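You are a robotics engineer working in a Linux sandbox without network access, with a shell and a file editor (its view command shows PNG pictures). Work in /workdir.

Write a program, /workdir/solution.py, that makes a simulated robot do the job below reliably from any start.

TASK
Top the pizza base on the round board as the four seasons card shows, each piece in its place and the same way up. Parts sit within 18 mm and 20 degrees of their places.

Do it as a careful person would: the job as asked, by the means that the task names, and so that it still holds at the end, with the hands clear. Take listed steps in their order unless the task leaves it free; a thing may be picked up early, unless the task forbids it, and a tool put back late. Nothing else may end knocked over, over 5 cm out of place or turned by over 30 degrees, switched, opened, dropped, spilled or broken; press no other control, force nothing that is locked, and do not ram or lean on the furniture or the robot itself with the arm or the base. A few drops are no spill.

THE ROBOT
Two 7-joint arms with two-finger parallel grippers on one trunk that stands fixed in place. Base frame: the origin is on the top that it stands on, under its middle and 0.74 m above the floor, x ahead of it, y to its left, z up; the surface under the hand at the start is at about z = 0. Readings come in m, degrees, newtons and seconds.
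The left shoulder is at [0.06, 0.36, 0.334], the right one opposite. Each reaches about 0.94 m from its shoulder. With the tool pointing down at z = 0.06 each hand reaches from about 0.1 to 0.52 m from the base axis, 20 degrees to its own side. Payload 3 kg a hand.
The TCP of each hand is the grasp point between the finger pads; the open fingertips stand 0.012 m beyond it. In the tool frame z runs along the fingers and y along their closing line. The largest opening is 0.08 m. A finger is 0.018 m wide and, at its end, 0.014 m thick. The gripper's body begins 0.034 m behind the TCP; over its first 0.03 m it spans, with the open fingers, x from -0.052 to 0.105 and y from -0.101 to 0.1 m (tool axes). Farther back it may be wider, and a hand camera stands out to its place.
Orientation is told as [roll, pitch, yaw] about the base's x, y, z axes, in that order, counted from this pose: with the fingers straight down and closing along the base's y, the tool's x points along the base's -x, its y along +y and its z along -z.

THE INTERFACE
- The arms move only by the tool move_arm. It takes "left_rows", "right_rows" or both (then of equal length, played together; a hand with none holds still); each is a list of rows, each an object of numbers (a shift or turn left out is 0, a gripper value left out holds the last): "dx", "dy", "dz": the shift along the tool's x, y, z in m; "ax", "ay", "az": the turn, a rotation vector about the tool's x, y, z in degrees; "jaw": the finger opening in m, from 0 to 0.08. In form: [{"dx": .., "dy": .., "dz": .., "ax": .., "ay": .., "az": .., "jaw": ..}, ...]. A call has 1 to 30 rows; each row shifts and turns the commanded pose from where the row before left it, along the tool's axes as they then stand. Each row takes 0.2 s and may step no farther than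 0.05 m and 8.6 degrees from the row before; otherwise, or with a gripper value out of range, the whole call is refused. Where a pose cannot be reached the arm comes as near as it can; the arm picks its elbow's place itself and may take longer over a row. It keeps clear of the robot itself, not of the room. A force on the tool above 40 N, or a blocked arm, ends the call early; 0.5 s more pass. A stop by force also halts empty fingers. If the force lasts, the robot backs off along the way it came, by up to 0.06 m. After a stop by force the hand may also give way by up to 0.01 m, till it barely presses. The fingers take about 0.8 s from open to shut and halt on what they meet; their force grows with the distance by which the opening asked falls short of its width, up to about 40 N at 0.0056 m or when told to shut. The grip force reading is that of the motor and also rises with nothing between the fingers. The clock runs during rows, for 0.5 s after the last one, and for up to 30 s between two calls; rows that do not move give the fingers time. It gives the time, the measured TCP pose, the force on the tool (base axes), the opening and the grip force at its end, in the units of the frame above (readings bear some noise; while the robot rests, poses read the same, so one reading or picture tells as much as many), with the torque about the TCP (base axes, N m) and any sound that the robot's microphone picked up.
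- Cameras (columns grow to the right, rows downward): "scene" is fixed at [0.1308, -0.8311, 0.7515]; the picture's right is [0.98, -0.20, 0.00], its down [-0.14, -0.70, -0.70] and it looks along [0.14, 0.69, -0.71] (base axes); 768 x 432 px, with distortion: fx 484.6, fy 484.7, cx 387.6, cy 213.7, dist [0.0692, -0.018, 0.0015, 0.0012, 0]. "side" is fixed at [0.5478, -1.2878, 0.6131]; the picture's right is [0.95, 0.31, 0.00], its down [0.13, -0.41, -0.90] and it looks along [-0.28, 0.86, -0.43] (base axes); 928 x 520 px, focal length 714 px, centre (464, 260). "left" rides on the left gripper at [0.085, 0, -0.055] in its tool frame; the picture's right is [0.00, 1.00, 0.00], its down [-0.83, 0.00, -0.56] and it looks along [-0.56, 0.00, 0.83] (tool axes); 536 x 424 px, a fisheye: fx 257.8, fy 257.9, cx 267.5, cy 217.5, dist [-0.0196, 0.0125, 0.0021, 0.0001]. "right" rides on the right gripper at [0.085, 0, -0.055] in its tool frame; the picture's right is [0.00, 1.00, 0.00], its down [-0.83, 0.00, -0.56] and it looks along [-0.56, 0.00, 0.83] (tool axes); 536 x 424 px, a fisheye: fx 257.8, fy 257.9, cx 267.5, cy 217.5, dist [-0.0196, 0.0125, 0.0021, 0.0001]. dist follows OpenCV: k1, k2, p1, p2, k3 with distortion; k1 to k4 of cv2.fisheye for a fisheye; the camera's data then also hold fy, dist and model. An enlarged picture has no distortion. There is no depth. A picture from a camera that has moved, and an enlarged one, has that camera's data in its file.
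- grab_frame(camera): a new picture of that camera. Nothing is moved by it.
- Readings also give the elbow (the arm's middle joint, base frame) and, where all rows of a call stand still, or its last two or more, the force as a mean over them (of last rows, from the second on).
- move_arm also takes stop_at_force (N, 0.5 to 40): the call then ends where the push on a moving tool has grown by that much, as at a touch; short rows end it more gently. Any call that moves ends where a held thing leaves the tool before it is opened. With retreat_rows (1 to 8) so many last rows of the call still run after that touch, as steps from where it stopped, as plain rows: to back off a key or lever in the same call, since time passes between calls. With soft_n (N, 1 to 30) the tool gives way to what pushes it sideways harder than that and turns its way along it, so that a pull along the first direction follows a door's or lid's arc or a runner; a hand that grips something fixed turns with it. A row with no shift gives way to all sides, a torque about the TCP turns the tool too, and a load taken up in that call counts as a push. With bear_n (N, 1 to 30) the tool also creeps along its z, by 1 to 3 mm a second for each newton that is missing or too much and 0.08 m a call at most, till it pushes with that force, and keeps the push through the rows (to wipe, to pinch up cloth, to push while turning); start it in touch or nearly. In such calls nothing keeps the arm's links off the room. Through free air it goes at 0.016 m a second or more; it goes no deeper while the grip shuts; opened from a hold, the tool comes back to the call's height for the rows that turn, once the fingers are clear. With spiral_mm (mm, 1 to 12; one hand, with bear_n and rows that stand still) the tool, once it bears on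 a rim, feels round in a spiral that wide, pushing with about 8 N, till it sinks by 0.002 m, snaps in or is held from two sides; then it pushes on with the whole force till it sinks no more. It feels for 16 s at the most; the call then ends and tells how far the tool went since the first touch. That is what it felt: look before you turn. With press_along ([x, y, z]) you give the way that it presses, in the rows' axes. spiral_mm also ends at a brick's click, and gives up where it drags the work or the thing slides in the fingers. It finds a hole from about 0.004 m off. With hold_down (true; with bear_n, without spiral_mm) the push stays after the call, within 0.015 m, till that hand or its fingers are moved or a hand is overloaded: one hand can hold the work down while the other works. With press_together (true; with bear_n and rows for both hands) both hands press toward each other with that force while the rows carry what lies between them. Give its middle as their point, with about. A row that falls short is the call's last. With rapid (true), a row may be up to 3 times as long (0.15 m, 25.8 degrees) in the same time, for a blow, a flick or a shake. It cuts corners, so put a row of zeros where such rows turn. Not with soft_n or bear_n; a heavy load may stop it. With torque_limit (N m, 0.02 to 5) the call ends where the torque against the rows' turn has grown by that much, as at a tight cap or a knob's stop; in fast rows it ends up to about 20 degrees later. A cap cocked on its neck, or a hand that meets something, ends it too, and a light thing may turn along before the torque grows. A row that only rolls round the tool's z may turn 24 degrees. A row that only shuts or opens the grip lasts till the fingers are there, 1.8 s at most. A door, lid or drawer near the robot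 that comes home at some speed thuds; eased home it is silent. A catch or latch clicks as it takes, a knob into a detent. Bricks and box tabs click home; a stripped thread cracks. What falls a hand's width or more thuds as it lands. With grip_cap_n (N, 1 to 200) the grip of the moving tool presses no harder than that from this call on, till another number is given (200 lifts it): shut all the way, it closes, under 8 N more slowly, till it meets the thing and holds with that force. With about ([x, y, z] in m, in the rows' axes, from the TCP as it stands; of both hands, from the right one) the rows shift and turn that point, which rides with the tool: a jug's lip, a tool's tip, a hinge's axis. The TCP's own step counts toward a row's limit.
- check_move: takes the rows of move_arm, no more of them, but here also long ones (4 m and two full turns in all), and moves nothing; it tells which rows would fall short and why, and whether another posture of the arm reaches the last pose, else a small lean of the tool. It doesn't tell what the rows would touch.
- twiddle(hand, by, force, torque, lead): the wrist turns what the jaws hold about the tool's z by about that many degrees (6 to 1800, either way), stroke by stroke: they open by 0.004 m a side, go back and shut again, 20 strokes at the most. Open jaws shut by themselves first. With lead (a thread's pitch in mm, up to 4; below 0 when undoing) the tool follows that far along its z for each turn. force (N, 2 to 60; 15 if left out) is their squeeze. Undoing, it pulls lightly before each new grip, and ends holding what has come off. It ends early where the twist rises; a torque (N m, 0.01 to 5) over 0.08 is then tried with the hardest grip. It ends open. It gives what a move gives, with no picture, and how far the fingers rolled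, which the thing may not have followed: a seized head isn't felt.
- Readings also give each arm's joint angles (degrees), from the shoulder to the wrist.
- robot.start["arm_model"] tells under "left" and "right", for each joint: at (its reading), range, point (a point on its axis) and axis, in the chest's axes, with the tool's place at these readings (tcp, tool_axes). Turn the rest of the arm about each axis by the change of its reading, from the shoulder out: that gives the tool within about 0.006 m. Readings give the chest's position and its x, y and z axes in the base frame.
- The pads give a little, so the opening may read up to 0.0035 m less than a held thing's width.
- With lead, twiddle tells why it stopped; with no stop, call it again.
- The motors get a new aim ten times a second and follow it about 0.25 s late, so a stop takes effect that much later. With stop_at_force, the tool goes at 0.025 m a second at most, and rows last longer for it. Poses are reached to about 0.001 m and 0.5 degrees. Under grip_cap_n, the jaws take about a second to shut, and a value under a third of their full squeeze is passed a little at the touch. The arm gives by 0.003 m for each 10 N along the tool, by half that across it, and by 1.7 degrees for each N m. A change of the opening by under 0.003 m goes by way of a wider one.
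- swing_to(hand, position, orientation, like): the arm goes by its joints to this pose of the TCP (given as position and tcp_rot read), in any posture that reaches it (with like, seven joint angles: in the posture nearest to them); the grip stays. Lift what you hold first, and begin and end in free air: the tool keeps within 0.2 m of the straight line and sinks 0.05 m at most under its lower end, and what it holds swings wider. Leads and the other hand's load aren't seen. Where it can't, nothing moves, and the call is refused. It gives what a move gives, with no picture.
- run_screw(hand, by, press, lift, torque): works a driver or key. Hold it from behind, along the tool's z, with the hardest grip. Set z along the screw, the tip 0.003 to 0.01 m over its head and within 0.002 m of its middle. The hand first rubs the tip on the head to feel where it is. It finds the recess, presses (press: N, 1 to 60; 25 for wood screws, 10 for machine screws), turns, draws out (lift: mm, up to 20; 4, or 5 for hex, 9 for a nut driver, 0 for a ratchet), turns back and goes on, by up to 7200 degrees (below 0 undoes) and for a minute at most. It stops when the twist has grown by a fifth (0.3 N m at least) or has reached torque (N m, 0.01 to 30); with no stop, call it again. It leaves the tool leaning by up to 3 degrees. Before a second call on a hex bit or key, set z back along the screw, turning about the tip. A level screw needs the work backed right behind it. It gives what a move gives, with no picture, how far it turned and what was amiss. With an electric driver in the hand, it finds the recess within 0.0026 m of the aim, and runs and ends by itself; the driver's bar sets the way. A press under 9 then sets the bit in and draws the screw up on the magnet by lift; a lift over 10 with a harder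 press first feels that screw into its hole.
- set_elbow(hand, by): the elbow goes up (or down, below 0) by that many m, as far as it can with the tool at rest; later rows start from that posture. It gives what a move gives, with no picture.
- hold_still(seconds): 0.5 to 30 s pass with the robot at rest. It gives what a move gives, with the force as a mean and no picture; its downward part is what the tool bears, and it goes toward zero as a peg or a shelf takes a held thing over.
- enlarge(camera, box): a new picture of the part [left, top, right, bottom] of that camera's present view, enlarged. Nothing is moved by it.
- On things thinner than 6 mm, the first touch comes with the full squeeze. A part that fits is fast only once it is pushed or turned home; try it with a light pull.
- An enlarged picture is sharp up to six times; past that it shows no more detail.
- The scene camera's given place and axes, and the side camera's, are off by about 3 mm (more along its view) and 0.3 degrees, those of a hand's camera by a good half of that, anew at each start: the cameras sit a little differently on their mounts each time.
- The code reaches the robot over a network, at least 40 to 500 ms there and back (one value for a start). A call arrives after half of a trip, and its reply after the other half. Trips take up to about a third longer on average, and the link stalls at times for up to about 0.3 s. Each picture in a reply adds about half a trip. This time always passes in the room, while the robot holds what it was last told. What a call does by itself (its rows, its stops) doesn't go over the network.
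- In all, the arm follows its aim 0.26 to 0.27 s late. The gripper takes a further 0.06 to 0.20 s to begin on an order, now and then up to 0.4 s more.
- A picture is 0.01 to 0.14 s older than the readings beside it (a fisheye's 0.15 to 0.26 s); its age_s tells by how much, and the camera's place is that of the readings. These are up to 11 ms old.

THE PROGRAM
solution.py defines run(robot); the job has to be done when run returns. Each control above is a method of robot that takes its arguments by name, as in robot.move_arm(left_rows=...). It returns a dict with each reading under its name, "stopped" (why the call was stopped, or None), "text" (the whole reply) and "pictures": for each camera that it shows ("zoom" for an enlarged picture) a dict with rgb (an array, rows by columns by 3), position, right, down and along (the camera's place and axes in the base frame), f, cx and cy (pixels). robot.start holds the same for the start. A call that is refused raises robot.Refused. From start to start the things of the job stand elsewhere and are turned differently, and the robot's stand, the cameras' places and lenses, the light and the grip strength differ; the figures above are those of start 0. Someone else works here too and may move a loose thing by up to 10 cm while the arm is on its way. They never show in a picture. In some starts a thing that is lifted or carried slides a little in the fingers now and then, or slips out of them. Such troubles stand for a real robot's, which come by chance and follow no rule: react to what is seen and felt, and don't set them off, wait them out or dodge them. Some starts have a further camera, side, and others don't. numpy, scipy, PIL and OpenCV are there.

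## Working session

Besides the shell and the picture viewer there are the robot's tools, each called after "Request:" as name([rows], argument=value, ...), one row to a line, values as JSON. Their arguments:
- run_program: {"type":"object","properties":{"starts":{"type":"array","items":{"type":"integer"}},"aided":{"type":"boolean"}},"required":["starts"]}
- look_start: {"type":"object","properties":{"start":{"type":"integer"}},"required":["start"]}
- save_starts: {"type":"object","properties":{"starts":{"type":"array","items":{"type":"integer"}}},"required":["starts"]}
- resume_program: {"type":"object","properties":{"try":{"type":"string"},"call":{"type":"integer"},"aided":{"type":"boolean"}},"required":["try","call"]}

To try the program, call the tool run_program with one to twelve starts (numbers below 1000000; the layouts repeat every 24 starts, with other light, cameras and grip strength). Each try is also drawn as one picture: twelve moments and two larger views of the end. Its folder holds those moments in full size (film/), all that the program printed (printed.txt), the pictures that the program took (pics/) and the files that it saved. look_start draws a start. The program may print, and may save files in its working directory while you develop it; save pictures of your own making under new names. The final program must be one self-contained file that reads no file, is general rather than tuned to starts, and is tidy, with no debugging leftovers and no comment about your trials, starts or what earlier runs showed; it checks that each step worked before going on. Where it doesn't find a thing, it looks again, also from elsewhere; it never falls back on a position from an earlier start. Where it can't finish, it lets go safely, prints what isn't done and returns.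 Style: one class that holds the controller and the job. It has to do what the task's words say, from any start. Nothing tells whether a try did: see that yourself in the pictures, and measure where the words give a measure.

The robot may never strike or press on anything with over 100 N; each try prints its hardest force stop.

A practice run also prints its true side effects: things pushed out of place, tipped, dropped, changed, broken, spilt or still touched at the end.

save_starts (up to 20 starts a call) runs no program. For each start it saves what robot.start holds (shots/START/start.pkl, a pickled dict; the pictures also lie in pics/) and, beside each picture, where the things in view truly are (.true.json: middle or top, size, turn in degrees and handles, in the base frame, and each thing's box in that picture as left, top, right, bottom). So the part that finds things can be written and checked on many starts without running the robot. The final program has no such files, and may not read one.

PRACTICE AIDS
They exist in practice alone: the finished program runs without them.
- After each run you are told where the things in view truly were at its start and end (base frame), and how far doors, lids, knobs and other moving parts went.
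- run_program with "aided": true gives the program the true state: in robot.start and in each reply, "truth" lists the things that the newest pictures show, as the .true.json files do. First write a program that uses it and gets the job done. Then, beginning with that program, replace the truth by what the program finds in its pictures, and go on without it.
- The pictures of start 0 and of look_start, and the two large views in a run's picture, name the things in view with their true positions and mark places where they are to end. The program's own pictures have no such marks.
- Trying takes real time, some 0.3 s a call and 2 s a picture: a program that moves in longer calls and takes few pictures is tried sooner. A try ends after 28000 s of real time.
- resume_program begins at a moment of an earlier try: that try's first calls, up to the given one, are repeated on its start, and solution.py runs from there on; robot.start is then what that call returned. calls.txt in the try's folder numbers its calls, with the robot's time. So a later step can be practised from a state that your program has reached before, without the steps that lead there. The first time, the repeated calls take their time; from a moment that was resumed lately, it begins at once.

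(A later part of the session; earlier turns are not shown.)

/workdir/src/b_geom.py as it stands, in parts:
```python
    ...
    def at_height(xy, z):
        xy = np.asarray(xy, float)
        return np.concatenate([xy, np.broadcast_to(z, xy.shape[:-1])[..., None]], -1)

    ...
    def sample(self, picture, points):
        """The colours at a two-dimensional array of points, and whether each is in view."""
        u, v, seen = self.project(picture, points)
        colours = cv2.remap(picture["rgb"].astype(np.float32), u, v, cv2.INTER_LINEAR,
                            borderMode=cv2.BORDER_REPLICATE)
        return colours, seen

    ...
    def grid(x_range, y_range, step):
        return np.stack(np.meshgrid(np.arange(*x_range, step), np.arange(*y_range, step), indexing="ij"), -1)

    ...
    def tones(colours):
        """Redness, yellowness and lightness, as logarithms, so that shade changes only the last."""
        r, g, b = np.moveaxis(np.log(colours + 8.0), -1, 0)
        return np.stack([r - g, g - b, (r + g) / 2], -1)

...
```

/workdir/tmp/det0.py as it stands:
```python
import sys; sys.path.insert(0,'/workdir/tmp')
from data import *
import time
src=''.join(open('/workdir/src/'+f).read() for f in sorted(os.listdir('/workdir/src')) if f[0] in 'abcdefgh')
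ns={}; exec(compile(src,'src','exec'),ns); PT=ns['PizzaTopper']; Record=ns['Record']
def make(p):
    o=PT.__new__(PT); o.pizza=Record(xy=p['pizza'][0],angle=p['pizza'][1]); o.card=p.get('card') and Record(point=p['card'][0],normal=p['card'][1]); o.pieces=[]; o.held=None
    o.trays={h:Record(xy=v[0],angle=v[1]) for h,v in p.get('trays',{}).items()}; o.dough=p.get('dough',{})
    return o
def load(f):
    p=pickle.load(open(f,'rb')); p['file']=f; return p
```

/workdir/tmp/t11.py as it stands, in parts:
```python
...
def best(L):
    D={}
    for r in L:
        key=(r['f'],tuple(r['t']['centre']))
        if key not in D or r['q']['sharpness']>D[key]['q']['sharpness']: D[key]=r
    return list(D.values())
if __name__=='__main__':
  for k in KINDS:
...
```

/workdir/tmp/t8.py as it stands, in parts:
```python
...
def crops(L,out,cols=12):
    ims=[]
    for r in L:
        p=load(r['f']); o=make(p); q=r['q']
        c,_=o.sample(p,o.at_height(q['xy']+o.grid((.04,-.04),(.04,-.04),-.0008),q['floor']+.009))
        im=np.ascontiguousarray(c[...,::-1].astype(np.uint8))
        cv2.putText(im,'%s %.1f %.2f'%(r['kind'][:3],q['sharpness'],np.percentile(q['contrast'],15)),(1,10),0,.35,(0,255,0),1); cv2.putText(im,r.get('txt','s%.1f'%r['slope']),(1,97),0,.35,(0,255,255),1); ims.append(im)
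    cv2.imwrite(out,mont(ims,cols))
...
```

```bash
cd /workdir/tmp && cat > t12.py <<'E'
from t11 import *
from t8 import crops
T=best([r for r in R if r['kind']=='tomato' and r['d']<0.013 and r['t']['kind']=='tomato'])
def f2(r):
    P=r['patch'].astype(np.float32); rad=np.linalg.norm(G-r['sl']*0.002,axis=-1)/0.015
    face=P[rad<0.7]; out=[]
    for ref in (np.median(face,0), np.median(face[face[:,0]>np.median(face[:,0])],0), cv2.medianBlur(P,5)[rad<0.7]):
        red,yel,l=(face-ref).T; dg=l-red/2; dr=l+red/2
        for s in (np.minimum(dg,yel)+2*np.minimum(dr,0), np.minimum(-red,yel)+2*np.minimum(dr+0.03,0)):
            out.append(np.percentile(s,95))
    return out
for name,L in (('up',[r for r in T if r['t']['tilt']<60]),('flip',[r for r in T if r['t']['tilt']>=60]),('false',[r for r in R if r['kind']=='tomato' and r['d']>0.02 and r['x']['sharp']>1.8])):
    X=np.array([f2(r) for r in L]); print(name.ljust(5),len(L),' | '.join(str(np.percentile(x,[0,1,5,50,95,99,100])) for x in X.T))
    for r,x in zip(L,X): r['s']=x[1]; r['txt']='%.2f t%d'%(x[1],r['t']['tilt'])
U=sorted([r for r in T if r['t']['tilt']<60],key=lambda r:-r['s'])[:12]; F=sorted([r for r in T if r['t']['tilt']>=60],key=lambda r:r['s'])[:24]
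M=sorted(best([r for r in R if r['kind']=='mushroom' and r['d']<0.009 and r['t']['kind']=='mushroom' and r['t']['tilt']<60]),key=lambda r:r['x']['gills'])[:12]
for r in M: r['txt']='%.2f t%d'%(r['x']['gills'],r['t']['tilt'])
crops(U+F+M,'a.png')
E
python3 t12.py
```

```text
up    579 [-0.02 -0.01 -0.    0.03  0.08  0.11  0.3 ] | [-0.04 -0.02 -0.01  0.01  0.08  0.1   0.13] | [-0.02 -0.01 -0.    0.04  0.11  0.13  0.21] | [-0.02 -0.01 -0.    0.02  0.09  0.11  0.13] | [0.   0.   0.   0.01 0.01 0.01 0.01] | [0.   0.   0.   0.01 0.01 0.01 0.02]
flip  108 [-0.03 -0.03 -0.02  0.04  0.11  0.16  0.54] | [0.02 0.02 0.04 0.07 0.14 0.2  0.27] | [-0.08 -0.04 -0.01  0.04  0.25  0.45  0.75] | [-0.07 -0.05  0.02  0.08  0.24  0.36  0.66] | [0.   0.   0.   0.01 0.04 0.05 0.06] | [0.01 0.01 0.01 0.03 0.06 0.06 0.07]
false 2042 [-0.03 -0.    0.01  0.04  0.12  0.17  0.43] | [-0.06 -0.02 -0.    0.02  0.12  0.16  0.27] | [-0.05 -0.    0.01  0.05  0.14  0.21  0.52] | [-0.05 -0.01  0.    0.04  0.14  0.2   0.35] | [0.   0.   0.   0.01 0.02 0.02 0.03] | [0.   0.   0.   0.01 0.01 0.02 0.02]
```

View /workdir/tmp/a.png

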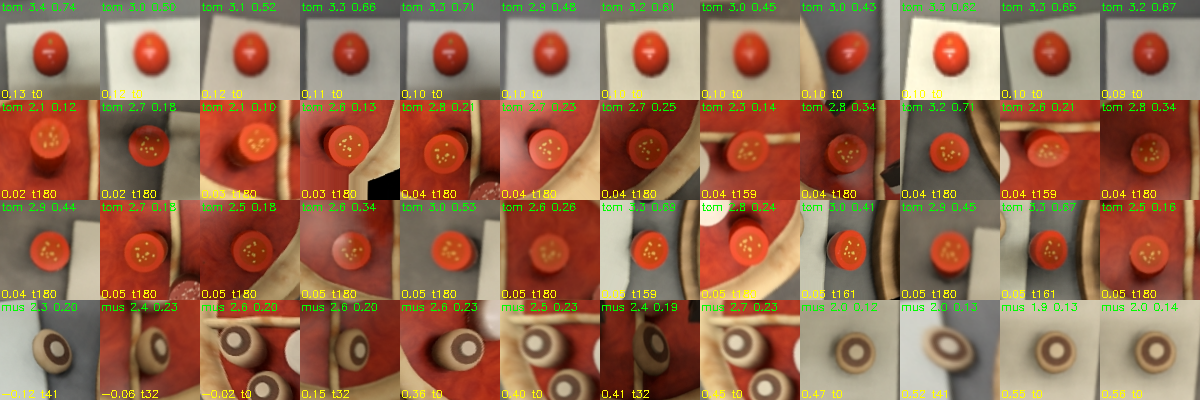

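```bash
cd /workdir/tmp && cat > t13.py <<'E'
from t11 import *
from t8 import crops
T=best([r for r in R if r['kind']=='tomato' and r['d']<0.013 and r['t']['kind']=='tomato'])
def f2(r):
    P=r['patch'].astype(np.float32); rad=np.linalg.norm(G-r['sl']*0.002,axis=-1)/0.015
    red,yel,l=np.moveaxis(P,-1,0); rr=l+red/2; g=l-red/2; b=g-yel
    th=lambda x,k=5: cv2.morphologyEx(x,cv2.MORPH_TOPHAT,np.ones((k,k),np.uint8))
    core=rad<0.55
    o=dict(shade=np.subtract(*np.percentile(rr[rad<0.8],[75,25])),
      shade2=np.median(rr[rad<0.4])-np.median(rr[(rad>0.65)&(rad<0.85)]),
      spots=np.percentile(th(g)[core],65), spots3=np.percentile(th(g,3)[core],75),
      yel=np.percentile(th(yel,11)[core],70), gb=np.mean((th(g,11)-th(b,11))[core]),
      gr=np.percentile((th(g,11)-2*th(rr,11))[core],60), 
      mix=np.percentile((th(g,9)-1.5*th(rr,9))[core],70),
      white=np.percentile(th(b,9)[core],98)-np.percentile(th(g,9)[core],85))
    return o
U=[r for r in T if r['t']['tilt']<60]; F=[r for r in T if r['t']['tilt']>=60]; N=[r for r in R if r['kind']=='tomato' and r['d']>0.02 and r['x']['sharp']>1.8]
for r in U+F+N: r['y']=f2(r)
if __name__=='__main__':
  for n in U[0]['y']:
    u,f,z=(np.array([r['y'][n] for r in L]) for L in (U,F,N)); auc=(u[:,None]<f).mean()
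    print(n.ljust(7),'auc %.3f'%auc,np.percentile(u,[0,1,5,50,95,99,100]),np.percentile(f,[0,1,5,50,95,99,100]),np.percentile(z,[1,50,99]))
E
python3 t13.py
```

```text
shade   auc 0.414 [0.02 0.04 0.05 0.1  0.17 0.2  0.6 ] [0.04 0.05 0.05 0.08 0.5  0.65 0.74] [0.02 0.14 0.59]
shade2  auc 0.082 [-0.06 -0.02  0.02  0.09  0.14  0.16  0.17] [-0.13 -0.11 -0.11 -0.07  0.24  0.3   0.46] [-0.35 -0.    0.27]
spots   auc 0.800 [0.   0.01 0.02 0.05 0.08 0.1  0.12] [0.01 0.01 0.02 0.1  0.17 0.18 0.18] [0.   0.02 0.07]
spots3  auc 0.908 [0.   0.   0.01 0.02 0.04 0.05 0.06] [0.01 0.01 0.01 0.07 0.14 0.15 0.15] [0.   0.01 0.03]
yel     auc 0.257 [0.13 0.15 0.22 0.36 0.52 0.58 0.66] [0.06 0.08 0.1  0.2  0.55 0.67 0.68] [0.02 0.05 0.15]
gb      auc 0.892 [-0.35 -0.32 -0.29 -0.19 -0.08 -0.04 -0.01] [-0.44 -0.33 -0.19 -0.06  0.01  0.02  0.02] [-0.08 -0.    0.04]
gr      auc 0.798 [-0.23 -0.19 -0.14 -0.01  0.12  0.16  0.19] [-0.06 -0.05 -0.03  0.07  0.15  0.17  0.18] [-0.33 -0.    0.31]
mix     auc 0.644 [-0.02 -0.    0.01  0.1   0.21  0.24  0.28] [-0.    0.    0.    0.14  0.23  0.26  0.26] [-0.06  0.01  0.41]
white   auc 0.136 [0.33 0.52 0.6  0.87 1.22 1.31 1.44] [0.16 0.17 0.23 0.48 1.06 1.22 1.24] [-0.01  0.22  1.13]
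```

```bash
cd /workdir/tmp && cat > t14.py <<'E'
from t13 import *
for r in U+F: r['txt']='%.2f %.2f h%d'%(r['y']['shade2'],r['y']['spots3'],r['h']*100)
L=sorted(F,key=lambda r:-r['y']['shade2'])[:24]+sorted(U,key=lambda r:r['y']['shade2'])[:12]+sorted(F,key=lambda r:r['y']['spots3'])[:12]
crops(L,'a.png')
print([(r['f'][4:],round(r['d']*1000),round(r['q']['floor']*1000),r['t']['foot_top_z']) for r in L[:10]])
E
python3 t14.py
```

```text
[('019_s102_p054.pkl', 1, 20, [0.02, 0.037]), ('019_s102_p065.pkl', 4, 20, [0.02, 0.037]), ('019_s102_p047.pkl', 2, 20, [0.02, 0.037]), ('019_s102_p059.pkl', 3, 20, [0.02, 0.037]), ('019_s107_p039.pkl', 3, 20, [0.016, 0.043]), ('026_s123_p052.pkl', 3, 20, [0.02, 0.037]), ('019_s102_p020.pkl', 4, 20, [0.02, 0.037]), ('019_s112_p064.pkl', 4, 20, [0.02, 0.037]), ('019_s107_p027.pkl', 6, 20, [0.016, 0.043]), ('019_s112_p033.pkl', 9, 0, [-0.004, 0.023])]
```

View /workdir/tmp/a.png

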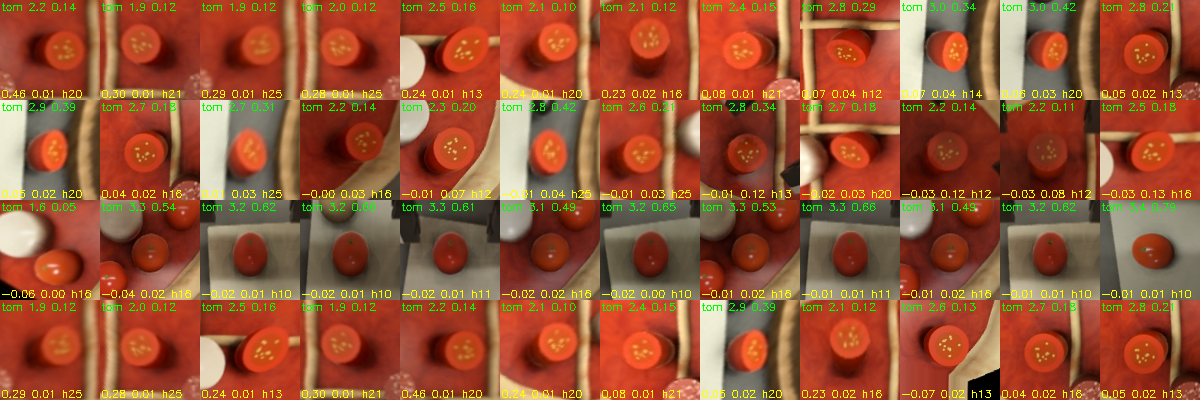

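```bash
cd /workdir/tmp && cat > t15.py <<'E'
from t13 import *
g=PT.grid((-.018,.0181),(-.018,.0181),.0006)
def f3(r):
    p=load(r['f']); o=make(p); q=r['q']
    c,_=o.sample(p,o.at_height(q['xy']+g,q['floor']+0.009)); P=o.tones(c)
    green=P[...,2]-P[...,0]/2
    out={}
    for s1,s2 in ((0.8,2.5),(1.2,3.5)):
        d=cv2.GaussianBlur(green,(0,0),s1)-cv2.GaussianBlur(green,(0,0),s2)
        for R_ in (0.010,0.012):
            pk=np.sort(d[(d==cv2.dilate(d,np.ones((3,3),np.uint8)))&(np.linalg.norm(g,axis=-1)<R_)])[::-1]; pk=np.r_[pk,np.zeros(8)]
            for k in (3,4,5): out[s1,R_,k]=pk[k]
    return out
N=N[::6]
for r in U+F+N: r['z']=f3(r)
for lim in ((0.19,0.7),(1,1.1)):
  print(lim)
  for n in U[0]['z']:
    u,f,z=(np.array([r['z'][n] for r in L if r['h']<lim[0] and r['slope']<lim[1]])*100 for L in (U,F,N)); auc=(u[:,None]<f).mean()
    print(n,'auc %.3f'%auc,len(f),np.percentile(u,[50,95,99,100]).round(1),np.percentile(f,[0,5,20,50]).round(1),np.percentile(z,[50,95,99]).round(1))
E
python3 t15.py
```

```text
(0.19, 0.7)
(0.8, 0.01, 3) auc 0.988 32 [14.7 30.7 36.3 39.5] [30.3 32.5 34.2 38.8] [ 5.3 21.6 25.9]
(0.8, 0.01, 4) auc 1.000 32 [ 4.2 21.2 23.6 29.8] [28.  30.2 32.2 37.3] [ 4.5 17.5 19.8]
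(0.8, 0.01, 5) auc 0.999 32 [ 2.4  3.9 13.3 18.9] [10.5 25.9 29.3 34.7] [ 4.  13.9 18.3]
(0.8, 0.012, 3) auc 0.990 32 [15.1 30.7 36.3 39.5] [30.3 32.8 34.9 39.4] [11.4 24.4 26. ]
(0.8, 0.012, 4) auc 1.000 32 [ 5.4 21.2 23.6 29.8] [29.9 31.2 33.2 37.7] [ 5.8 21.1 25.7]
(0.8, 0.012, 5) auc 1.000 32 [ 3.3  6.2 13.3 18.9] [26.8 28.6 30.4 35.6] [ 5.4 18.5 23.1]
(1.2, 0.01, 3) auc 0.989 32 [13.  28.7 32.4 34.2] [23.1 30.5 31.6 35.4] [ 4.6 22.5 24.2]
(1.2, 0.01, 4) auc 0.999 32 [ 2.7 13.8 23.7 26.2] [21.5 25.5 28.8 33.2] [ 3.8  9.7 23.5]
(1.2, 0.01, 5) auc 1.000 32 [1.5 4.1 5.2 5.7] [10.7 19.5 24.1 27.9] [ 3.2  6.3 22.2]
(1.2, 0.012, 3) auc 0.994 32 [13.2 28.7 32.4 34.2] [30.3 30.7 31.9 36. ] [ 6.1 25.2 28.9]
(1.2, 0.012, 4) auc 1.000 32 [ 4.1 13.8 23.7 26.2] [26.1 26.7 30.5 34.8] [ 5.3 22.1 26.6]
(1.2, 0.012, 5) auc 1.000 32 [ 3.   6.8  8.2 11.9] [22.6 23.2 25.7 29.4] [ 4.5 19.3 23.9]
(1, 1.1)
(0.8, 0.01, 3) auc 0.859 108 [12.7 27.6 35.  39.5] [ 8.1 11.  17.7 26.1] [ 4.5 20.7 27.9]
(0.8, 0.01, 4) auc 0.943 108 [ 3.8 20.6 25.4 33.3] [ 6.4 10.  15.  25.2] [ 4.  17.5 23.3]
(0.8, 0.01, 5) auc 0.994 108 [ 1.9  3.9 13.2 18.9] [ 6.3  8.  11.8 20.5] [ 3.6 10.6 20.5]
(0.8, 0.012, 3) auc 0.866 108 [12.8 27.6 35.  39.5] [ 8.1 11.8 18.2 26.9] [ 8.8 23.9 28.3]
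(0.8, 0.012, 4) auc 0.947 108 [ 5.1 20.9 25.7 33.3] [ 7.7 10.8 15.9 25.7] [ 5.5 21.8 27.8]
(0.8, 0.012, 5) auc 0.995 108 [ 2.6  5.9 13.7 23.7] [ 7.1  8.8 14.1 24.8] [ 4.6 18.4 26.7]
(1.2, 0.01, 3) auc 0.881 108 [11.  27.6 32.3 36. ] [ 9.3 11.9 18.3 25.5] [ 4.2 19.9 27.2]
(1.2, 0.01, 4) auc 0.973 108 [ 2.2 14.8 24.6 30.5] [ 8.3 11.3 15.2 22.9] [ 3.4  8.7 23.3]
(1.2, 0.01, 5) auc 0.976 108 [1.  3.6 4.9 5.9] [-2.4  7.3 11.1 18.5] [ 2.8  5.8 21.4]
(1.2, 0.012, 3) auc 0.894 108 [11.1 27.6 32.3 36. ] [ 9.3 13.2 19.1 27.5] [ 5.6 24.7 29.3]
(1.2, 0.012, 4) auc 0.975 108 [ 3.6 15.9 25.7 30.5] [ 9.  12.8 17.5 25.7] [ 4.7 22.  28.4]
(1.2, 0.012, 5) auc 1.000 108 [ 2.1  6.1  7.7 11.9] [ 8.2  9.6 13.6 22.7] [ 4.1 18.7 25.4]
```

```bash
cd /workdir/tmp && cat > t16.py <<'E'
from t11 import *
g=PT.grid((-.018,.0181),(-.018,.0181),.0006); rad=np.linalg.norm(g,axis=-1)
dot,ring=np.float32(rad<0.003),np.float32((rad>0.006)&(rad<0.009)); K=(dot/dot.sum()-ring/ring.sum())[14:-14,14:-14]
last=None
for r in R:
    if r['f']!=last: p=load(r['f']); o=make(p); last=r['f']
    q=r['q']; c,_=o.sample(p,o.at_height(q['xy']+g,q['floor']+0.009)); P=o.tones(c)
    green=P[...,2]-P[...,0]/2
    d=cv2.GaussianBlur(green,(0,0),1.2)-cv2.GaussianBlur(green,(0,0),3.5)
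    pk=np.sort(d[(d==cv2.dilate(d,np.ones((3,3),np.uint8)))&(rad<0.0115)])[::-1]; pk=np.r_[pk,np.zeros(8)]
    m=cv2.filter2D(P[...,2],-1,K)
    face=np.median(P[rad<0.75*PT.KINDS[r['kind']].short],0)
    r['x'].update(spk=pk[5],boss=m[rad<0.008].max(),dent=m[rad<0.005].min(),face2=face-p['dough'][p['hand']],
      blot=np.percentile(np.linalg.norm((P-face)[rad<0.85*PT.KINDS[r['kind']].short][:,:2],axis=-1),90),c15=np.percentile(q['contrast'],15))
    del r['patch']
pickle.dump(R,open('cands3.pkl','wb'))
for k in KINDS:
    names=['sharp','spk','boss','dent','blot']
    print(k,names)
    T=best([r for r in R if r['kind']==k and r['d']<0.009 and r['t']['kind']==k])
    for name,L in (('true',[r for r in T if r['t']['tilt']<60]),('flip',[r for r in T if r['t']['tilt']>=60]),('false',[r for r in R if r['kind']==k and r['d']>0.02 and r['x']['sharp']>1.6])):
        if len(L)>20: print('  ',name.ljust(5),len(L),' | '.join(str(np.percentile([r['x'][n] for r in L],[0.3,3,50,97,99.7])) for n in names))
    print('   face',[np.percentile([r['x']['face2'][i] for r in T],[0,0.5,50,99.5,100]) for i in range(3)])
E
python3 t16.py
```

```text
mozzarella ['sharp', 'spk', 'boss', 'dent', 'blot']
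   true  1156 [1.5  1.71 3.19 3.56 3.75] | [-0.   -0.    0.    0.01  0.01] | [0.01 0.02 0.06 0.11 0.16] | [-0.09 -0.04 -0.01  0.01  0.02] | [0.01 0.01 0.03 0.06 0.1 ]
   false 442 [1.6  1.61 1.91 2.34 2.47] | [-0.29 -0.01  0.1   0.18  0.21] | [0.05 0.07 0.2  0.8  0.92] | [-1.52 -1.24 -0.71  0.03  0.06] | [0.01 0.01 0.02 0.48 0.83]
   face [array([-0.23, -0.19, -0.11, -0.02,  0.02]), array([-0.34, -0.3 , -0.21, -0.11, -0.07]), array([-0.7 , -0.4 ,  0.08,  0.36,  0.46])]
sausage ['sharp', 'spk', 'boss', 'dent', 'blot']
   true  641 [2.31 2.53 2.98 3.37 3.45] | [0.   0.08 0.22 0.33 0.36] | [0.11 0.15 0.32 0.54 0.77] | [-0.16 -0.13 -0.07 -0.01  0.04] | [0.09 0.11 0.2  0.36 0.6 ]
   false 3071 [1.6  1.61 1.79 2.17 2.35] | [-0.07  0.    0.03  0.19  0.25] | [0.04 0.06 0.27 0.64 0.78] | [-0.87 -0.58 -0.22  0.05  0.16] | [0.06 0.09 0.47 0.73 0.86]
   face [array([0.05, 0.12, 0.41, 0.59, 0.61]), array([-0.26, -0.25, -0.12, -0.02, -0.01]), array([-1.17, -0.95, -0.33,  0.  ,  0.09])]
olive ['sharp', 'spk', 'boss', 'dent', 'blot']
   true  589 [2.69 2.85 3.3  3.72 3.82] | [-0.11 -0.04  0.12  0.26  0.28] | [0.11 0.28 0.61 1.02 1.1 ] | [-0.74 -0.69 -0.46 -0.18 -0.09] | [0.06 0.07 0.15 0.33 0.43]
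   false 721 [1.6  1.61 1.76 2.09 2.46] | [-0.13  0.    0.02  0.1   0.18] | [0.05 0.08 0.19 0.88 0.96] | [-1.09 -0.91 -0.14  0.02  0.03] | [0.01 0.01 0.02 0.1  0.33]
   face [array([-0.08, -0.06,  0.01,  0.18,  0.2 ]), array([-0.43, -0.38, -0.3 , -0.2 , -0.17]), array([-1.98, -1.84, -1.34, -1.03, -1.  ])]
mushroom ['sharp', 'spk', 'boss', 'dent', 'blot']
   true  646 [1.93 2.04 2.52 3.49 3.58] | [-0.11  0.08  0.2   0.26  0.29] | [0.47 0.54 0.68 0.8  0.85] | [-0.62 -0.53 -0.39  0.06  0.13] | [0.12 0.13 0.16 0.22 0.26]
   flip  128 [1.77 2.13 2.72 3.32 3.42] | [0.   0.   0.01 0.03 0.03] | [0.07 0.11 0.17 0.26 0.29] | [-0.13 -0.07  0.    0.04  0.05] | [0.03 0.03 0.06 0.13 0.15]
   false 2031 [1.6  1.61 1.73 2.28 2.46] | [-0.08  0.    0.04  0.2   0.26] | [0.07 0.13 0.29 0.62 0.73] | [-1.26 -1.08 -0.21  0.08  0.17] | [0.01 0.02 0.15 0.88 0.99]
   face [array([-0.13, -0.06,  0.04,  0.15,  0.19]), array([-0.21, -0.18, -0.07,  0.09,  0.14]), array([-1.31, -1.05, -0.37,  0.12,  0.32])]
tomato ['sharp', 'spk', 'boss', 'dent', 'blot']
   true  577 [2.56 2.7  3.26 3.52 3.6 ] | [-0.03 -0.02  0.02  0.06  0.08] | [0.1  0.15 0.27 0.4  0.43] | [-0.14 -0.09 -0.    0.07  0.08] | [0.23 0.26 0.42 0.54 0.61]
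   flip  97 [1.93 2.04 2.7  3.24 3.31] | [0.07 0.09 0.23 0.38 0.43] | [0.1  0.11 0.16 0.49 0.54] | [-0.28 -0.14 -0.06  0.04  0.07] | [0.2  0.24 0.37 0.81 0.91]
   false 3515 [1.6  1.62 1.84 2.33 3.12] | [-0.01  0.01  0.03  0.18  0.31] | [0.03 0.05 0.22 0.61 0.75] | [-1.17 -0.68 -0.26  0.    0.02] | [0.07 0.09 0.66 0.92 0.98]
   face [array([0.49, 0.51, 0.79, 0.99, 1.06]), array([0.05, 0.08, 0.39, 0.69, 0.77]), array([-1.17, -1.15, -0.48, -0.13, -0.09])]
```

```bash
cd /workdir && ls && ls src tmp && wc -l src/*.py && cat src/a_head.py src/b_geom.py
```

```text
__pycache__
pics
runs
shots
solution.py
src
start0
tmp
src:
a_head.py
b_geom.py
c_pizza.py
d_card.py
e_pieces.py
f_motion.py
g_plan.py
h_job.py

tmp:
a.png
b.png
base.py
cam.py
cands.pkl
cands2.pkl
cands3.pkl
data.py
det0.py
dev_log.py
dev_truth.py
grips.py
log.sh
m_left0.png
m_left1.png
m_right0.png
m_right1.png
m_scene0.png
m_scene1.png
mont.py
old
prep.py
probe_flip.py
probe_jaw.py
probe_mozz.py
probe_saus.py
probe_scatter.py
runs.sh
set
show.py
t1.py
t10.py
t11.py
t12.py
t13.py
t14.py
t15.py
t16.py
t2.py
t3.py
t4.py
t5.py
t6.py
t7.py
t8.py
t9.py
   71 src/a_head.py
   73 src/b_geom.py
   71 src/c_pizza.py
   85 src/d_card.py
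   55 src/e_pieces.py
  122 src/f_motion.py
  110 src/g_plan.py
  389 src/h_job.py
  976 total
"""Top a pizza base as the card behind it shows.

Lengths are in metres and angles in degrees, in the robot's base frame. A hand's pose is
(x, y, z, yaw, lean), where a positive lean tips the hand's top away from its camera.
"""
from contextlib import suppress
from types import SimpleNamespace as Record

import cv2
import numpy as np
from scipy.optimize import least_squares
from scipy.spatial.transform import Rotation


class PizzaTopper:
    """Reads the card, finds the pizza and the toppings, and lays them one by one."""

    # The toppings in the card's order. Sizes: half length, half width and height; the outline is
    # that of an ellipsoid with its middle at `waist` and the half height `bulge`. Grip: how far above
    # its foot the fingertips may end, and their squeeze in newtons; cheese and sausage crush easily.
    KINDS = {
        "mozzarella": Record(long=0.0185, short=0.0185, height=0.013, waist=0.0095, bulge=0.007, hold=0.002, squeeze=1),
        "sausage": Record(long=0.015, short=0.015, height=0.012, waist=0.0095, bulge=0.006, hold=0.004, squeeze=3),
        "olive": Record(long=0.0125, short=0.0095, height=0.018, waist=0.009, bulge=0.009, hold=0.0055, squeeze=7),
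        "mushroom": Record(long=0.016, short=0.016, height=0.016, waist=0.009, bulge=0.011, hold=0.0055, squeeze=7),
        "tomato": Record(long=0.015, short=0.015, height=0.017, waist=0.005, bulge=0.011, hold=0.003, squeeze=7),
    }

    # The pizza on its board, and the trays.
    SAUCE_RADIUS, RIM_FOOT, RIM_RADIUS, BOARD_RADIUS = 0.114, 0.112, 0.140, 0.150
    STRIP_HALF_WIDTH = 0.004
    TRAY_HALF_SIZE = (0.134, 0.068)
    TRAY_Z, BOARD_Z, SAUCE_Z, STRIP_Z, RIM_Z = 0.008, 0.012, 0.020, 0.0255, 0.0315

    # The hand: fingertips beyond the TCP, a finger's section, and points as ahead, left and up from the TCP.
    TIP, FINGER_WIDTH, FINGER_THICKNESS = 0.012, 0.018, 0.014
    CAMERA = np.array([-0.085, 0.0, 0.055])
    BODY = np.array([(x, y, z) for x, z in ((-0.024, 0.034), (0.024, 0.034), (0.035, 0.1))
                     for y in (-0.102, -0.05, 0.05, 0.102)]
                    + [(x, y, 0.042) for x in (-0.105, -0.07, 0.052) for y in (-0.02, 0.02)] + [(0.06, 0, 0.26)])
    # The arm: the wrist's axis lies this far behind the TCP and this far to the shoulder's side.
    WRIST_BACK, WRIST_ASIDE = 0.207, 0.088
    FOLDED, STRETCHED = 0.222, 0.69       # the comfortable range from shoulder to wrist
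    SHOULDERS = {"left": np.array([0.06, 0.36, 0.334]), "right": np.array([0.06, -0.36, 0.334])}
    SIDES, OTHER = {"left": 1, "right": -1}, {"left": "right", "right": "left"}
    # The robot's own uprights, the two arm bases and the stand between them: x, y, radius.
    UPRIGHTS = np.array([(0.06, 0.36, 0.075), (0.06, -0.36, 0.075), (0.03, 0.0, 0.06)])

    CARRY_Z, CLOSE_LOOK_Z, WIDE_LOOK_Z, PARK_Z = 0.072, 0.11, 0.20, 0.27
    # The task allows 18 mm and 20 degrees; a piece that uses more than a share of that is laid again.
    ALLOWED_SHIFT, ALLOWED_TURN, GOOD_SHARE = 0.018, 20, 0.55
    TRIES_PER_PLACE = 10

    class Setback(Exception):
        """A step did not work; the job can go on after a new look."""

    def __init__(self, robot):
        self.robot = robot
        self.state = robot.start
        self.aim = {hand: self.measured_pose(hand) for hand in self.SHOULDERS}
        self.pizza = None       # its middle, and the direction of the strip that points to the card
        self.card = None        # a point on its face, and the face's normal
        self.trays = {}         # by the hand on whose side each lies
        self.places = []
        self.pieces = []
        self.grips = []         # where and how the fingers have been already
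        self.dough = {}         # its tones, as each hand's camera shows them
        self.hand = "left"      # the one at work
        self.held = None        # the plan of the piece in the fingers
        self.inspected = False

    # ------------------------------------------------------------------ geometry

    @staticmethod
    def turn(angle):
        c, s = np.cos(np.radians(angle)), np.sin(np.radians(angle))
        return np.array([[c, -s], [s, c]])

    @staticmethod
    def wrap(angle, period=180):
        return (angle + period / 2) % period - period / 2

    @staticmethod
    def at_height(xy, z):
        xy = np.asarray(xy, float)
        return np.concatenate([xy, np.broadcast_to(z, xy.shape[:-1])[..., None]], -1)

    @staticmethod
    def tool_axes(yaw, pitch=0.0, roll=0.0):
        turned = Rotation.from_euler("xyz", [roll, pitch, yaw], degrees=True)
        return turned.as_matrix() @ np.diag([-1.0, 1.0, -1.0])

    @staticmethod
    def camera_axes(picture):
        return np.array([picture["right"], picture["down"], picture["along"]], float)

    def project(self, picture, points):
        """The pixels of these points, and whether each is in clear view."""
        x, y, z = np.moveaxis((points - picture["position"]) @ self.camera_axes(picture).T, -1, 0)
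        seen = z > 0.01
        z = np.maximum(z, 0.01)
        a, b = x / z, y / z
        k = picture.get("dist")
        if picture.get("model") == "fisheye":
            r = np.hypot(a, b) + 1e-9
            t = np.arctan(r)
            between = picture.get("between_fingers", 0.0)
            seen &= (t < 1.05) & (b < np.where(np.abs(a) < between, 0.5, 0.22 if between else 0.1))
            scale = t * np.polyval([k[3], k[2], k[1], k[0], 1], t * t) / r
            a, b = a * scale, b * scale
        elif k is not None:
            r2 = a * a + b * b
            seen &= r2 < 1.5
            scale = np.polyval([k[4], k[1], k[0], 1], r2)
            a, b = (a * scale + 2 * k[2] * a * b + k[3] * (r2 + 2 * a * a),
                    b * scale + 2 * k[3] * a * b + k[2] * (r2 + 2 * b * b))
        u, v = picture["f"] * a + picture["cx"], picture.get("fy", picture["f"]) * b + picture["cy"]
        rows, columns = picture["rgb"].shape[:2]
        seen &= (u >= 1) & (u < columns - 2) & (v >= 1) & (v < rows - 2)
        return u.astype(np.float32), v.astype(np.float32), seen

    def sample(self, picture, points):
        """The colours at a two-dimensional array of points, and whether each is in view."""
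        u, v, seen = self.project(picture, points)
        colours = cv2.remap(picture["rgb"].astype(np.float32), u, v, cv2.INTER_LINEAR,
                            borderMode=cv2.BORDER_REPLICATE)
        return colours, seen

    @staticmethod
    def grid(x_range, y_range, step):
        return np.stack(np.meshgrid(np.arange(*x_range, step), np.arange(*y_range, step), indexing="ij"), -1)

    @staticmethod
    def tones(colours):
        """Redness, yellowness and lightness, as logarithms, so that shade changes only the last."""
        r, g, b = np.moveaxis(np.log(colours + 8.0), -1, 0)
        return np.stack([r - g, g - b, (r + g) / 2], -1)

    @staticmethod
    def nearest_point(origins, directions):
        """Where these rays come closest to each other."""
        across = [np.eye(3) - np.outer(d, d) / (d @ d) for d in directions]
        return np.linalg.solve(sum(across), sum(m @ o for m, o in zip(across, origins)))
```

```bash
cd /workdir && cat src/c_pizza.py src/d_card.py src/e_pieces.py
```

```text
    # ------------------------------------------------------------------ seeing the pizza and the trays

    def spot_pizza(self, picture):
        """Search a whole picture for a red disc with a pale rim and a cross of dough."""
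        step = 0.004
        ground = self.grid((0.0, 0.72), (-0.8, 0.8), step)
        colours, seen = self.sample(picture, self.at_height(ground, self.SAUCE_Z))
        red = ((self.tones(colours)[..., 0] > 0.45) & seen).astype(np.float32)
        radius = np.linalg.norm(self.grid((-0.14, 0.142), (-0.14, 0.142), step), axis=-1)
        disc, ring = radius < 0.108, (radius > 0.122) & (radius < 0.14)
        fit = cv2.filter2D(red, -1, (disc / disc.sum() - ring / ring.sum()).astype(np.float32),
                           borderType=cv2.BORDER_CONSTANT)
        for _ in range(3):
            best = np.unravel_index(fit.argmax(), fit.shape)
            if fit[best] < 0.3:
                break
            for angle in sorted(range(-40, 50, 10), key=abs):
                pizza = self.fit_cross(picture, Record(xy=ground[best], angle=angle))
                if pizza and pizza.support >= 32 and np.linalg.norm(pizza.xy - ground[best]) < 0.02:
                    return pizza
            fit[np.linalg.norm(ground - ground[best], axis=-1) < 0.1] = 0
        return None

    def fit_cross(self, picture, guess):
        """Refine the pizza's pose on its dough strips; None if they are not near the guess."""
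        xy, angle = np.array(guess.xy, float), float(guess.angle)
        along = np.tile(np.r_[-0.102:-0.011:0.005, 0.012:0.103:0.005], 2)
        across = np.arange(-0.020, 0.0201, 0.0005)
        flank = 14
        second = np.arange(len(along)) >= len(along) // 2
        for tolerance in (0.006, 0.003, 0.002):
            ahead, left = self.turn(angle).T
            way = np.where(second[:, None], left, ahead)
            side = np.where(second[:, None], -ahead, left)
            points = xy + (along[:, None] * way)[:, None] + across[:, None] * side[:, None]
            colours, seen = self.sample(picture, self.at_height(points, self.STRIP_Z - 0.002))
            redness = cv2.blur(self.tones(colours)[..., 0], (7, 1))
            before, middle, after = redness[:, :-2 * flank], redness[:, flank:-flank], redness[:, 2 * flank:]
            ridge = np.minimum(before, after) - middle
            ridge[(middle > 0.55) | ~seen[:, :-2 * flank] | ~seen[:, 2 * flank:]] = 0
            found = ridge.max(1) > 0.15
            weight = np.maximum(ridge - 0.6 * ridge.max(1, keepdims=True), 0) + 1e-9
            offset = weight @ across[flank:-flank] / weight.sum(1)
            if min(found[second].sum(), found[~second].sum()) < 6:
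                return None
            model = np.c_[side, along][found]
            fit = least_squares(lambda p: model @ p - offset[found], np.zeros(3), jac=lambda p: model,
                                loss="cauchy", f_scale=tolerance / 2)
            xy, angle = xy + fit.x[:2], angle + np.degrees(fit.x[2])
            found[found] = np.abs(fit.fun) < tolerance
        if min(found[second].sum(), found[~second].sum()) < 6:
            return None
        dough = self.tones(colours)[np.arange(len(along)), flank + ridge.argmax(1)]
        return Record(xy=xy, angle=angle, support=int(found.sum()), dough=np.median(dough[found], axis=0))

    def spot_tray(self, picture):
        """Search a picture for a rectangle of a tray's size that is lighter than what is round it."""
        step = 0.002
        ground = picture["position"][:2] + self.grid((-0.1, 0.36), (-0.2, 0.2), step)
        colours, seen = self.sample(picture, self.at_height(ground, self.TRAY_Z))
        lightness = self.tones(colours)[..., 2]
        inflow = -sum(np.gradient(np.clip(np.gradient(lightness, axis=k), -0.12, 0.12) * seen, axis=k) for k in (0, 1))
        around = self.grid((-0.152, 0.153), (-0.152, 0.153), step)
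        tray = Record(support=0.0)
        for angle in range(-44, 45, 2):
            inside = np.float32((np.abs(around @ self.turn(angle)) < self.TRAY_HALF_SIZE).all(-1))
            fit = cv2.filter2D(np.float32(inflow), -1, inside, borderType=cv2.BORDER_CONSTANT)
            if fit.max() > tray.support:
                tray = Record(xy=ground[np.unravel_index(fit.argmax(), fit.shape)], angle=angle, support=fit.max())
        return tray if tray.support > 20 else None

    # ------------------------------------------------------------------ seeing the card

    def spot_drawing(self, picture):
        """Find the card's pizza drawing. Gives a function from the drawing's coordinates
        (right and up, in radii of its sauce) to the directions in which they are seen."""
        step = 1 / 300
        plane = self.grid((-1.1, 0.4), (-1.2, 1.2), step)[..., ::-1]
        axes = self.camera_axes(picture)
        colours, seen = self.sample(picture, picture["position"] + self.at_height(plane, 1.0) @ axes)
        red = ((self.tones(colours)[..., 0] > 0.55) & seen).astype(np.uint8)
        count, discs, stats, _ = cv2.connectedComponentsWithStats(
            cv2.morphologyEx(red, cv2.MORPH_CLOSE, np.ones((17, 17), np.uint8)))
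        for label in 1 + np.argsort(-stats[1:, cv2.CC_STAT_AREA])[:3]:
            outlines = cv2.findContours(red * (discs == label), cv2.RETR_EXTERNAL, cv2.CHAIN_APPROX_NONE)[0]
            quarters = [o[:, 0] for o in sorted(outlines, key=cv2.contourArea)[-4:] if cv2.contourArea(o) > 1200]
            if len(quarters) < 4:
                continue
            quarters = [plane[q[:, 1], q[:, 0]] for q in quarters]
            middles = np.array([q.mean(0) for q in quarters])
            sight = self.at_height(middles.mean(0), 1.0) @ axes
            if sight[2] < 0:
                landing = picture["position"] + sight * (self.SAUCE_Z - picture["position"][2]) / sight[2]
                if np.linalg.norm(landing[:2] - self.pizza.xy) < self.SAUCE_RADIUS:
                    continue
            # The hand camera shows the card upside down.
            signs = np.sign(middles - middles.mean(0)) * (-1, 1)
            if len({tuple(s) for s in signs}) < 4:
                continue
            first = cv2.getPerspectiveTransform(np.float32(middles), np.float32(signs * 0.44))
            outline = self.at_height(np.concatenate(quarters), 1.0)

            def misfit(p):
                mapped = outline @ np.append(p, 1).reshape(3, 3).T
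                mapped = mapped[:, :2] / mapped[:, 2:]
                return np.minimum(1 - np.linalg.norm(mapped, axis=1), np.abs(mapped).min(1) - 0.035)

            fit = least_squares(misfit, first.ravel()[:8], loss="soft_l1", f_scale=0.01)
            if np.mean(np.abs(fit.fun) < 0.025) > 0.85:
                back = np.linalg.inv(np.append(fit.x, 1).reshape(3, 3))
                return lambda points: self.at_height(points, 1.0) @ back.T @ axes
        return None

    def read_drawing(self, picture, sight):
        """The toppings drawn on the card: kind, place (up and left, in radii) and direction."""
        step = 0.01
        sheet = self.grid((-1.0, 1.001), (-1.0, 1.001), step)
        directions = sight(sheet)
        directions /= np.linalg.norm(directions, axis=-1, keepdims=True)
        colours, seen = self.sample(picture, picture["position"] + directions)
        inside = (np.linalg.norm(sheet, axis=-1) < 0.96) & (np.abs(sheet).min(-1) > 0.07)
        if not seen[inside].all():
            return []
        tones = self.tones(colours)
        sauce = np.median(tones[inside], axis=0)
        drawn = (np.linalg.norm((tones - sauce)[..., :2], axis=-1) > 0.33 * sauce[0]) & inside
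        drawn = cv2.morphologyEx(drawn.astype(np.uint8), cv2.MORPH_OPEN, np.ones((7, 7), np.uint8))
        count, labels = cv2.connectedComponents(drawn)
        marks = []
        for label in range(1, count):
            points, shade = sheet[labels == label], tones[labels == label]
            size = np.sqrt(len(points) / np.pi) * step
            if size < 0.06:
                continue
            middle = points.mean(0)
            radius = np.linalg.norm(points - middle, axis=1) / size
            redness, yellowness, lightness = np.median(shade[radius < 0.7], axis=0) - (0, sauce[1], sauce[2])
            ringed = shade[radius < 0.25, 2].mean() - shade[(radius > 0.4) & (radius < 0.6), 2].mean()
            if yellowness > 0.35 and redness > 0.45 * sauce[0]:
                kind = "tomato"
            elif ringed > 0.3:
                kind = "mushroom"
            elif lightness < -0.1:
                kind = "olive"
            else:
                kind = "sausage" if redness > 0.25 * sauce[0] else "mozzarella"
            right, up = np.linalg.eigh(np.cov(points.T))[1][:, 1]
            marks.append(Record(kind=kind, spot=np.array([middle[1], -middle[0]]),
                                angle=np.degrees(np.arctan2(-right, up))))
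        return marks

    @staticmethod
    def same_reading(first, second):
        return 0 < len(first) == len(second) and all(
            any(a.kind == b.kind and np.linalg.norm(a.spot - b.spot) < 0.04 for b in second) for a in first)

    # ------------------------------------------------------------------ seeing the pieces

    def find_rounds(self, picture):
        """Points behind which the picture shows a closed outline of about a topping's size."""
        x, y, reach = picture["position"] + (0, 0, 0.02)
        ground = self.at_height(self.grid((x - reach, x + reach), (y - reach, y + reach), 0.001), 0.022)
        colours, seen = self.sample(picture, ground)
        tones = cv2.GaussianBlur(self.tones(colours), (0, 0), 1.0)
        slopes = np.stack([cv2.Sobel(tones, -1, *order, scale=1 / 8) for order in ((0, 1), (1, 0))], -1)
        radii, angles = range(10, 21, 2), range(0, 180, 15)
        rings = np.zeros((len(radii), *seen.shape), np.float32)
        for angle in angles:
            axes = np.float32(self.turn(angle))
            across, along = np.moveaxis(np.linalg.norm(slopes @ axes, axis=2), -1, 0)
            edge = cv2.dilate((across - 0.5 * along) * seen, np.ones((3, 3), np.uint8))
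            edge = np.log(np.clip(edge, 0.015, 0.4) / 0.015)
            for ring, radius in zip(rings, radii):
                shift = np.rint(radius * axes[:, 0]).astype(int)
                ring += np.roll(edge, shift, (0, 1)) + np.roll(edge, -shift, (0, 1))
        score = cv2.GaussianBlur(rings.max(0) / (2 * len(angles)), (0, 0), 1.0)
        return ground[(score == cv2.dilate(score, np.ones((17, 17), np.uint8))) & (score > 0.8) & seen]

    def fit_outline(self, picture, point, kind):
        """Slide a topping's outline over the picture near a point, to where it lies on the best edges."""
        shape, camera = self.KINDS[kind], picture["position"]
        slope = (point - camera)[:2] / (camera[2] - point[2])
        floor = self.floor_under(point[:2])
        piece = Record(kind=kind, xy=camera[:2] + slope * (camera[2] - floor - shape.waist), angle=0.0, floor=floor)
        normals = np.array([self.turn(angle)[:, 0] for angle in range(0, 360, 12)])
        for reach, turns in ((0.0075, np.arange(0, 180, 30)), (0.0025, np.arange(-24, 25, 4))):
            middles = piece.xy + self.grid((-reach, reach * 1.1), (-reach, reach * 1.1), reach / 5).reshape(-1, 2)
            piece.sharpness = -1.0
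            for angle in piece.angle + turns if shape.long > shape.short else [0.0]:
                axes = self.turn(angle) * (shape.long, shape.short)
                outline = normals @ (axes @ axes.T + shape.bulge ** 2 * np.outer(slope, slope))
                outline /= np.sqrt((outline * normals).sum(1, keepdims=True))
                (inner, _), (outer, seen) = (
                    self.sample(picture, self.at_height(middles[:, None] + outline + offset * normals, floor + shape.waist))
                    for offset in (-0.0013, 0.0013))
                contrast = np.linalg.norm(self.tones(inner) - self.tones(outer), axis=-1)
                sharpness = np.log(np.maximum(contrast, 0.03) / 0.03).mean(1)
                best = sharpness.argmax()
                if sharpness[best] > piece.sharpness:
                    piece.xy, piece.angle, piece.sharpness = middles[best], self.wrap(angle), sharpness[best]
                    piece.whole = seen[best].all()
                    piece.contrast = contrast[best]
        return piece

    def in_plain_view(self, picture, piece):
        """Whether the picture would show a piece there whole, and not from too far aside."""
        camera = picture["position"]
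        around = self.at_height(piece.xy + self.grid((-0.018, 0.02), (-0.018, 0.02), 0.018), piece.floor + 0.008)
        return bool(np.linalg.norm(piece.xy - camera[:2]) < 0.8 * (camera[2] - piece.floor)
                    and self.project(picture, around)[2].all())
```

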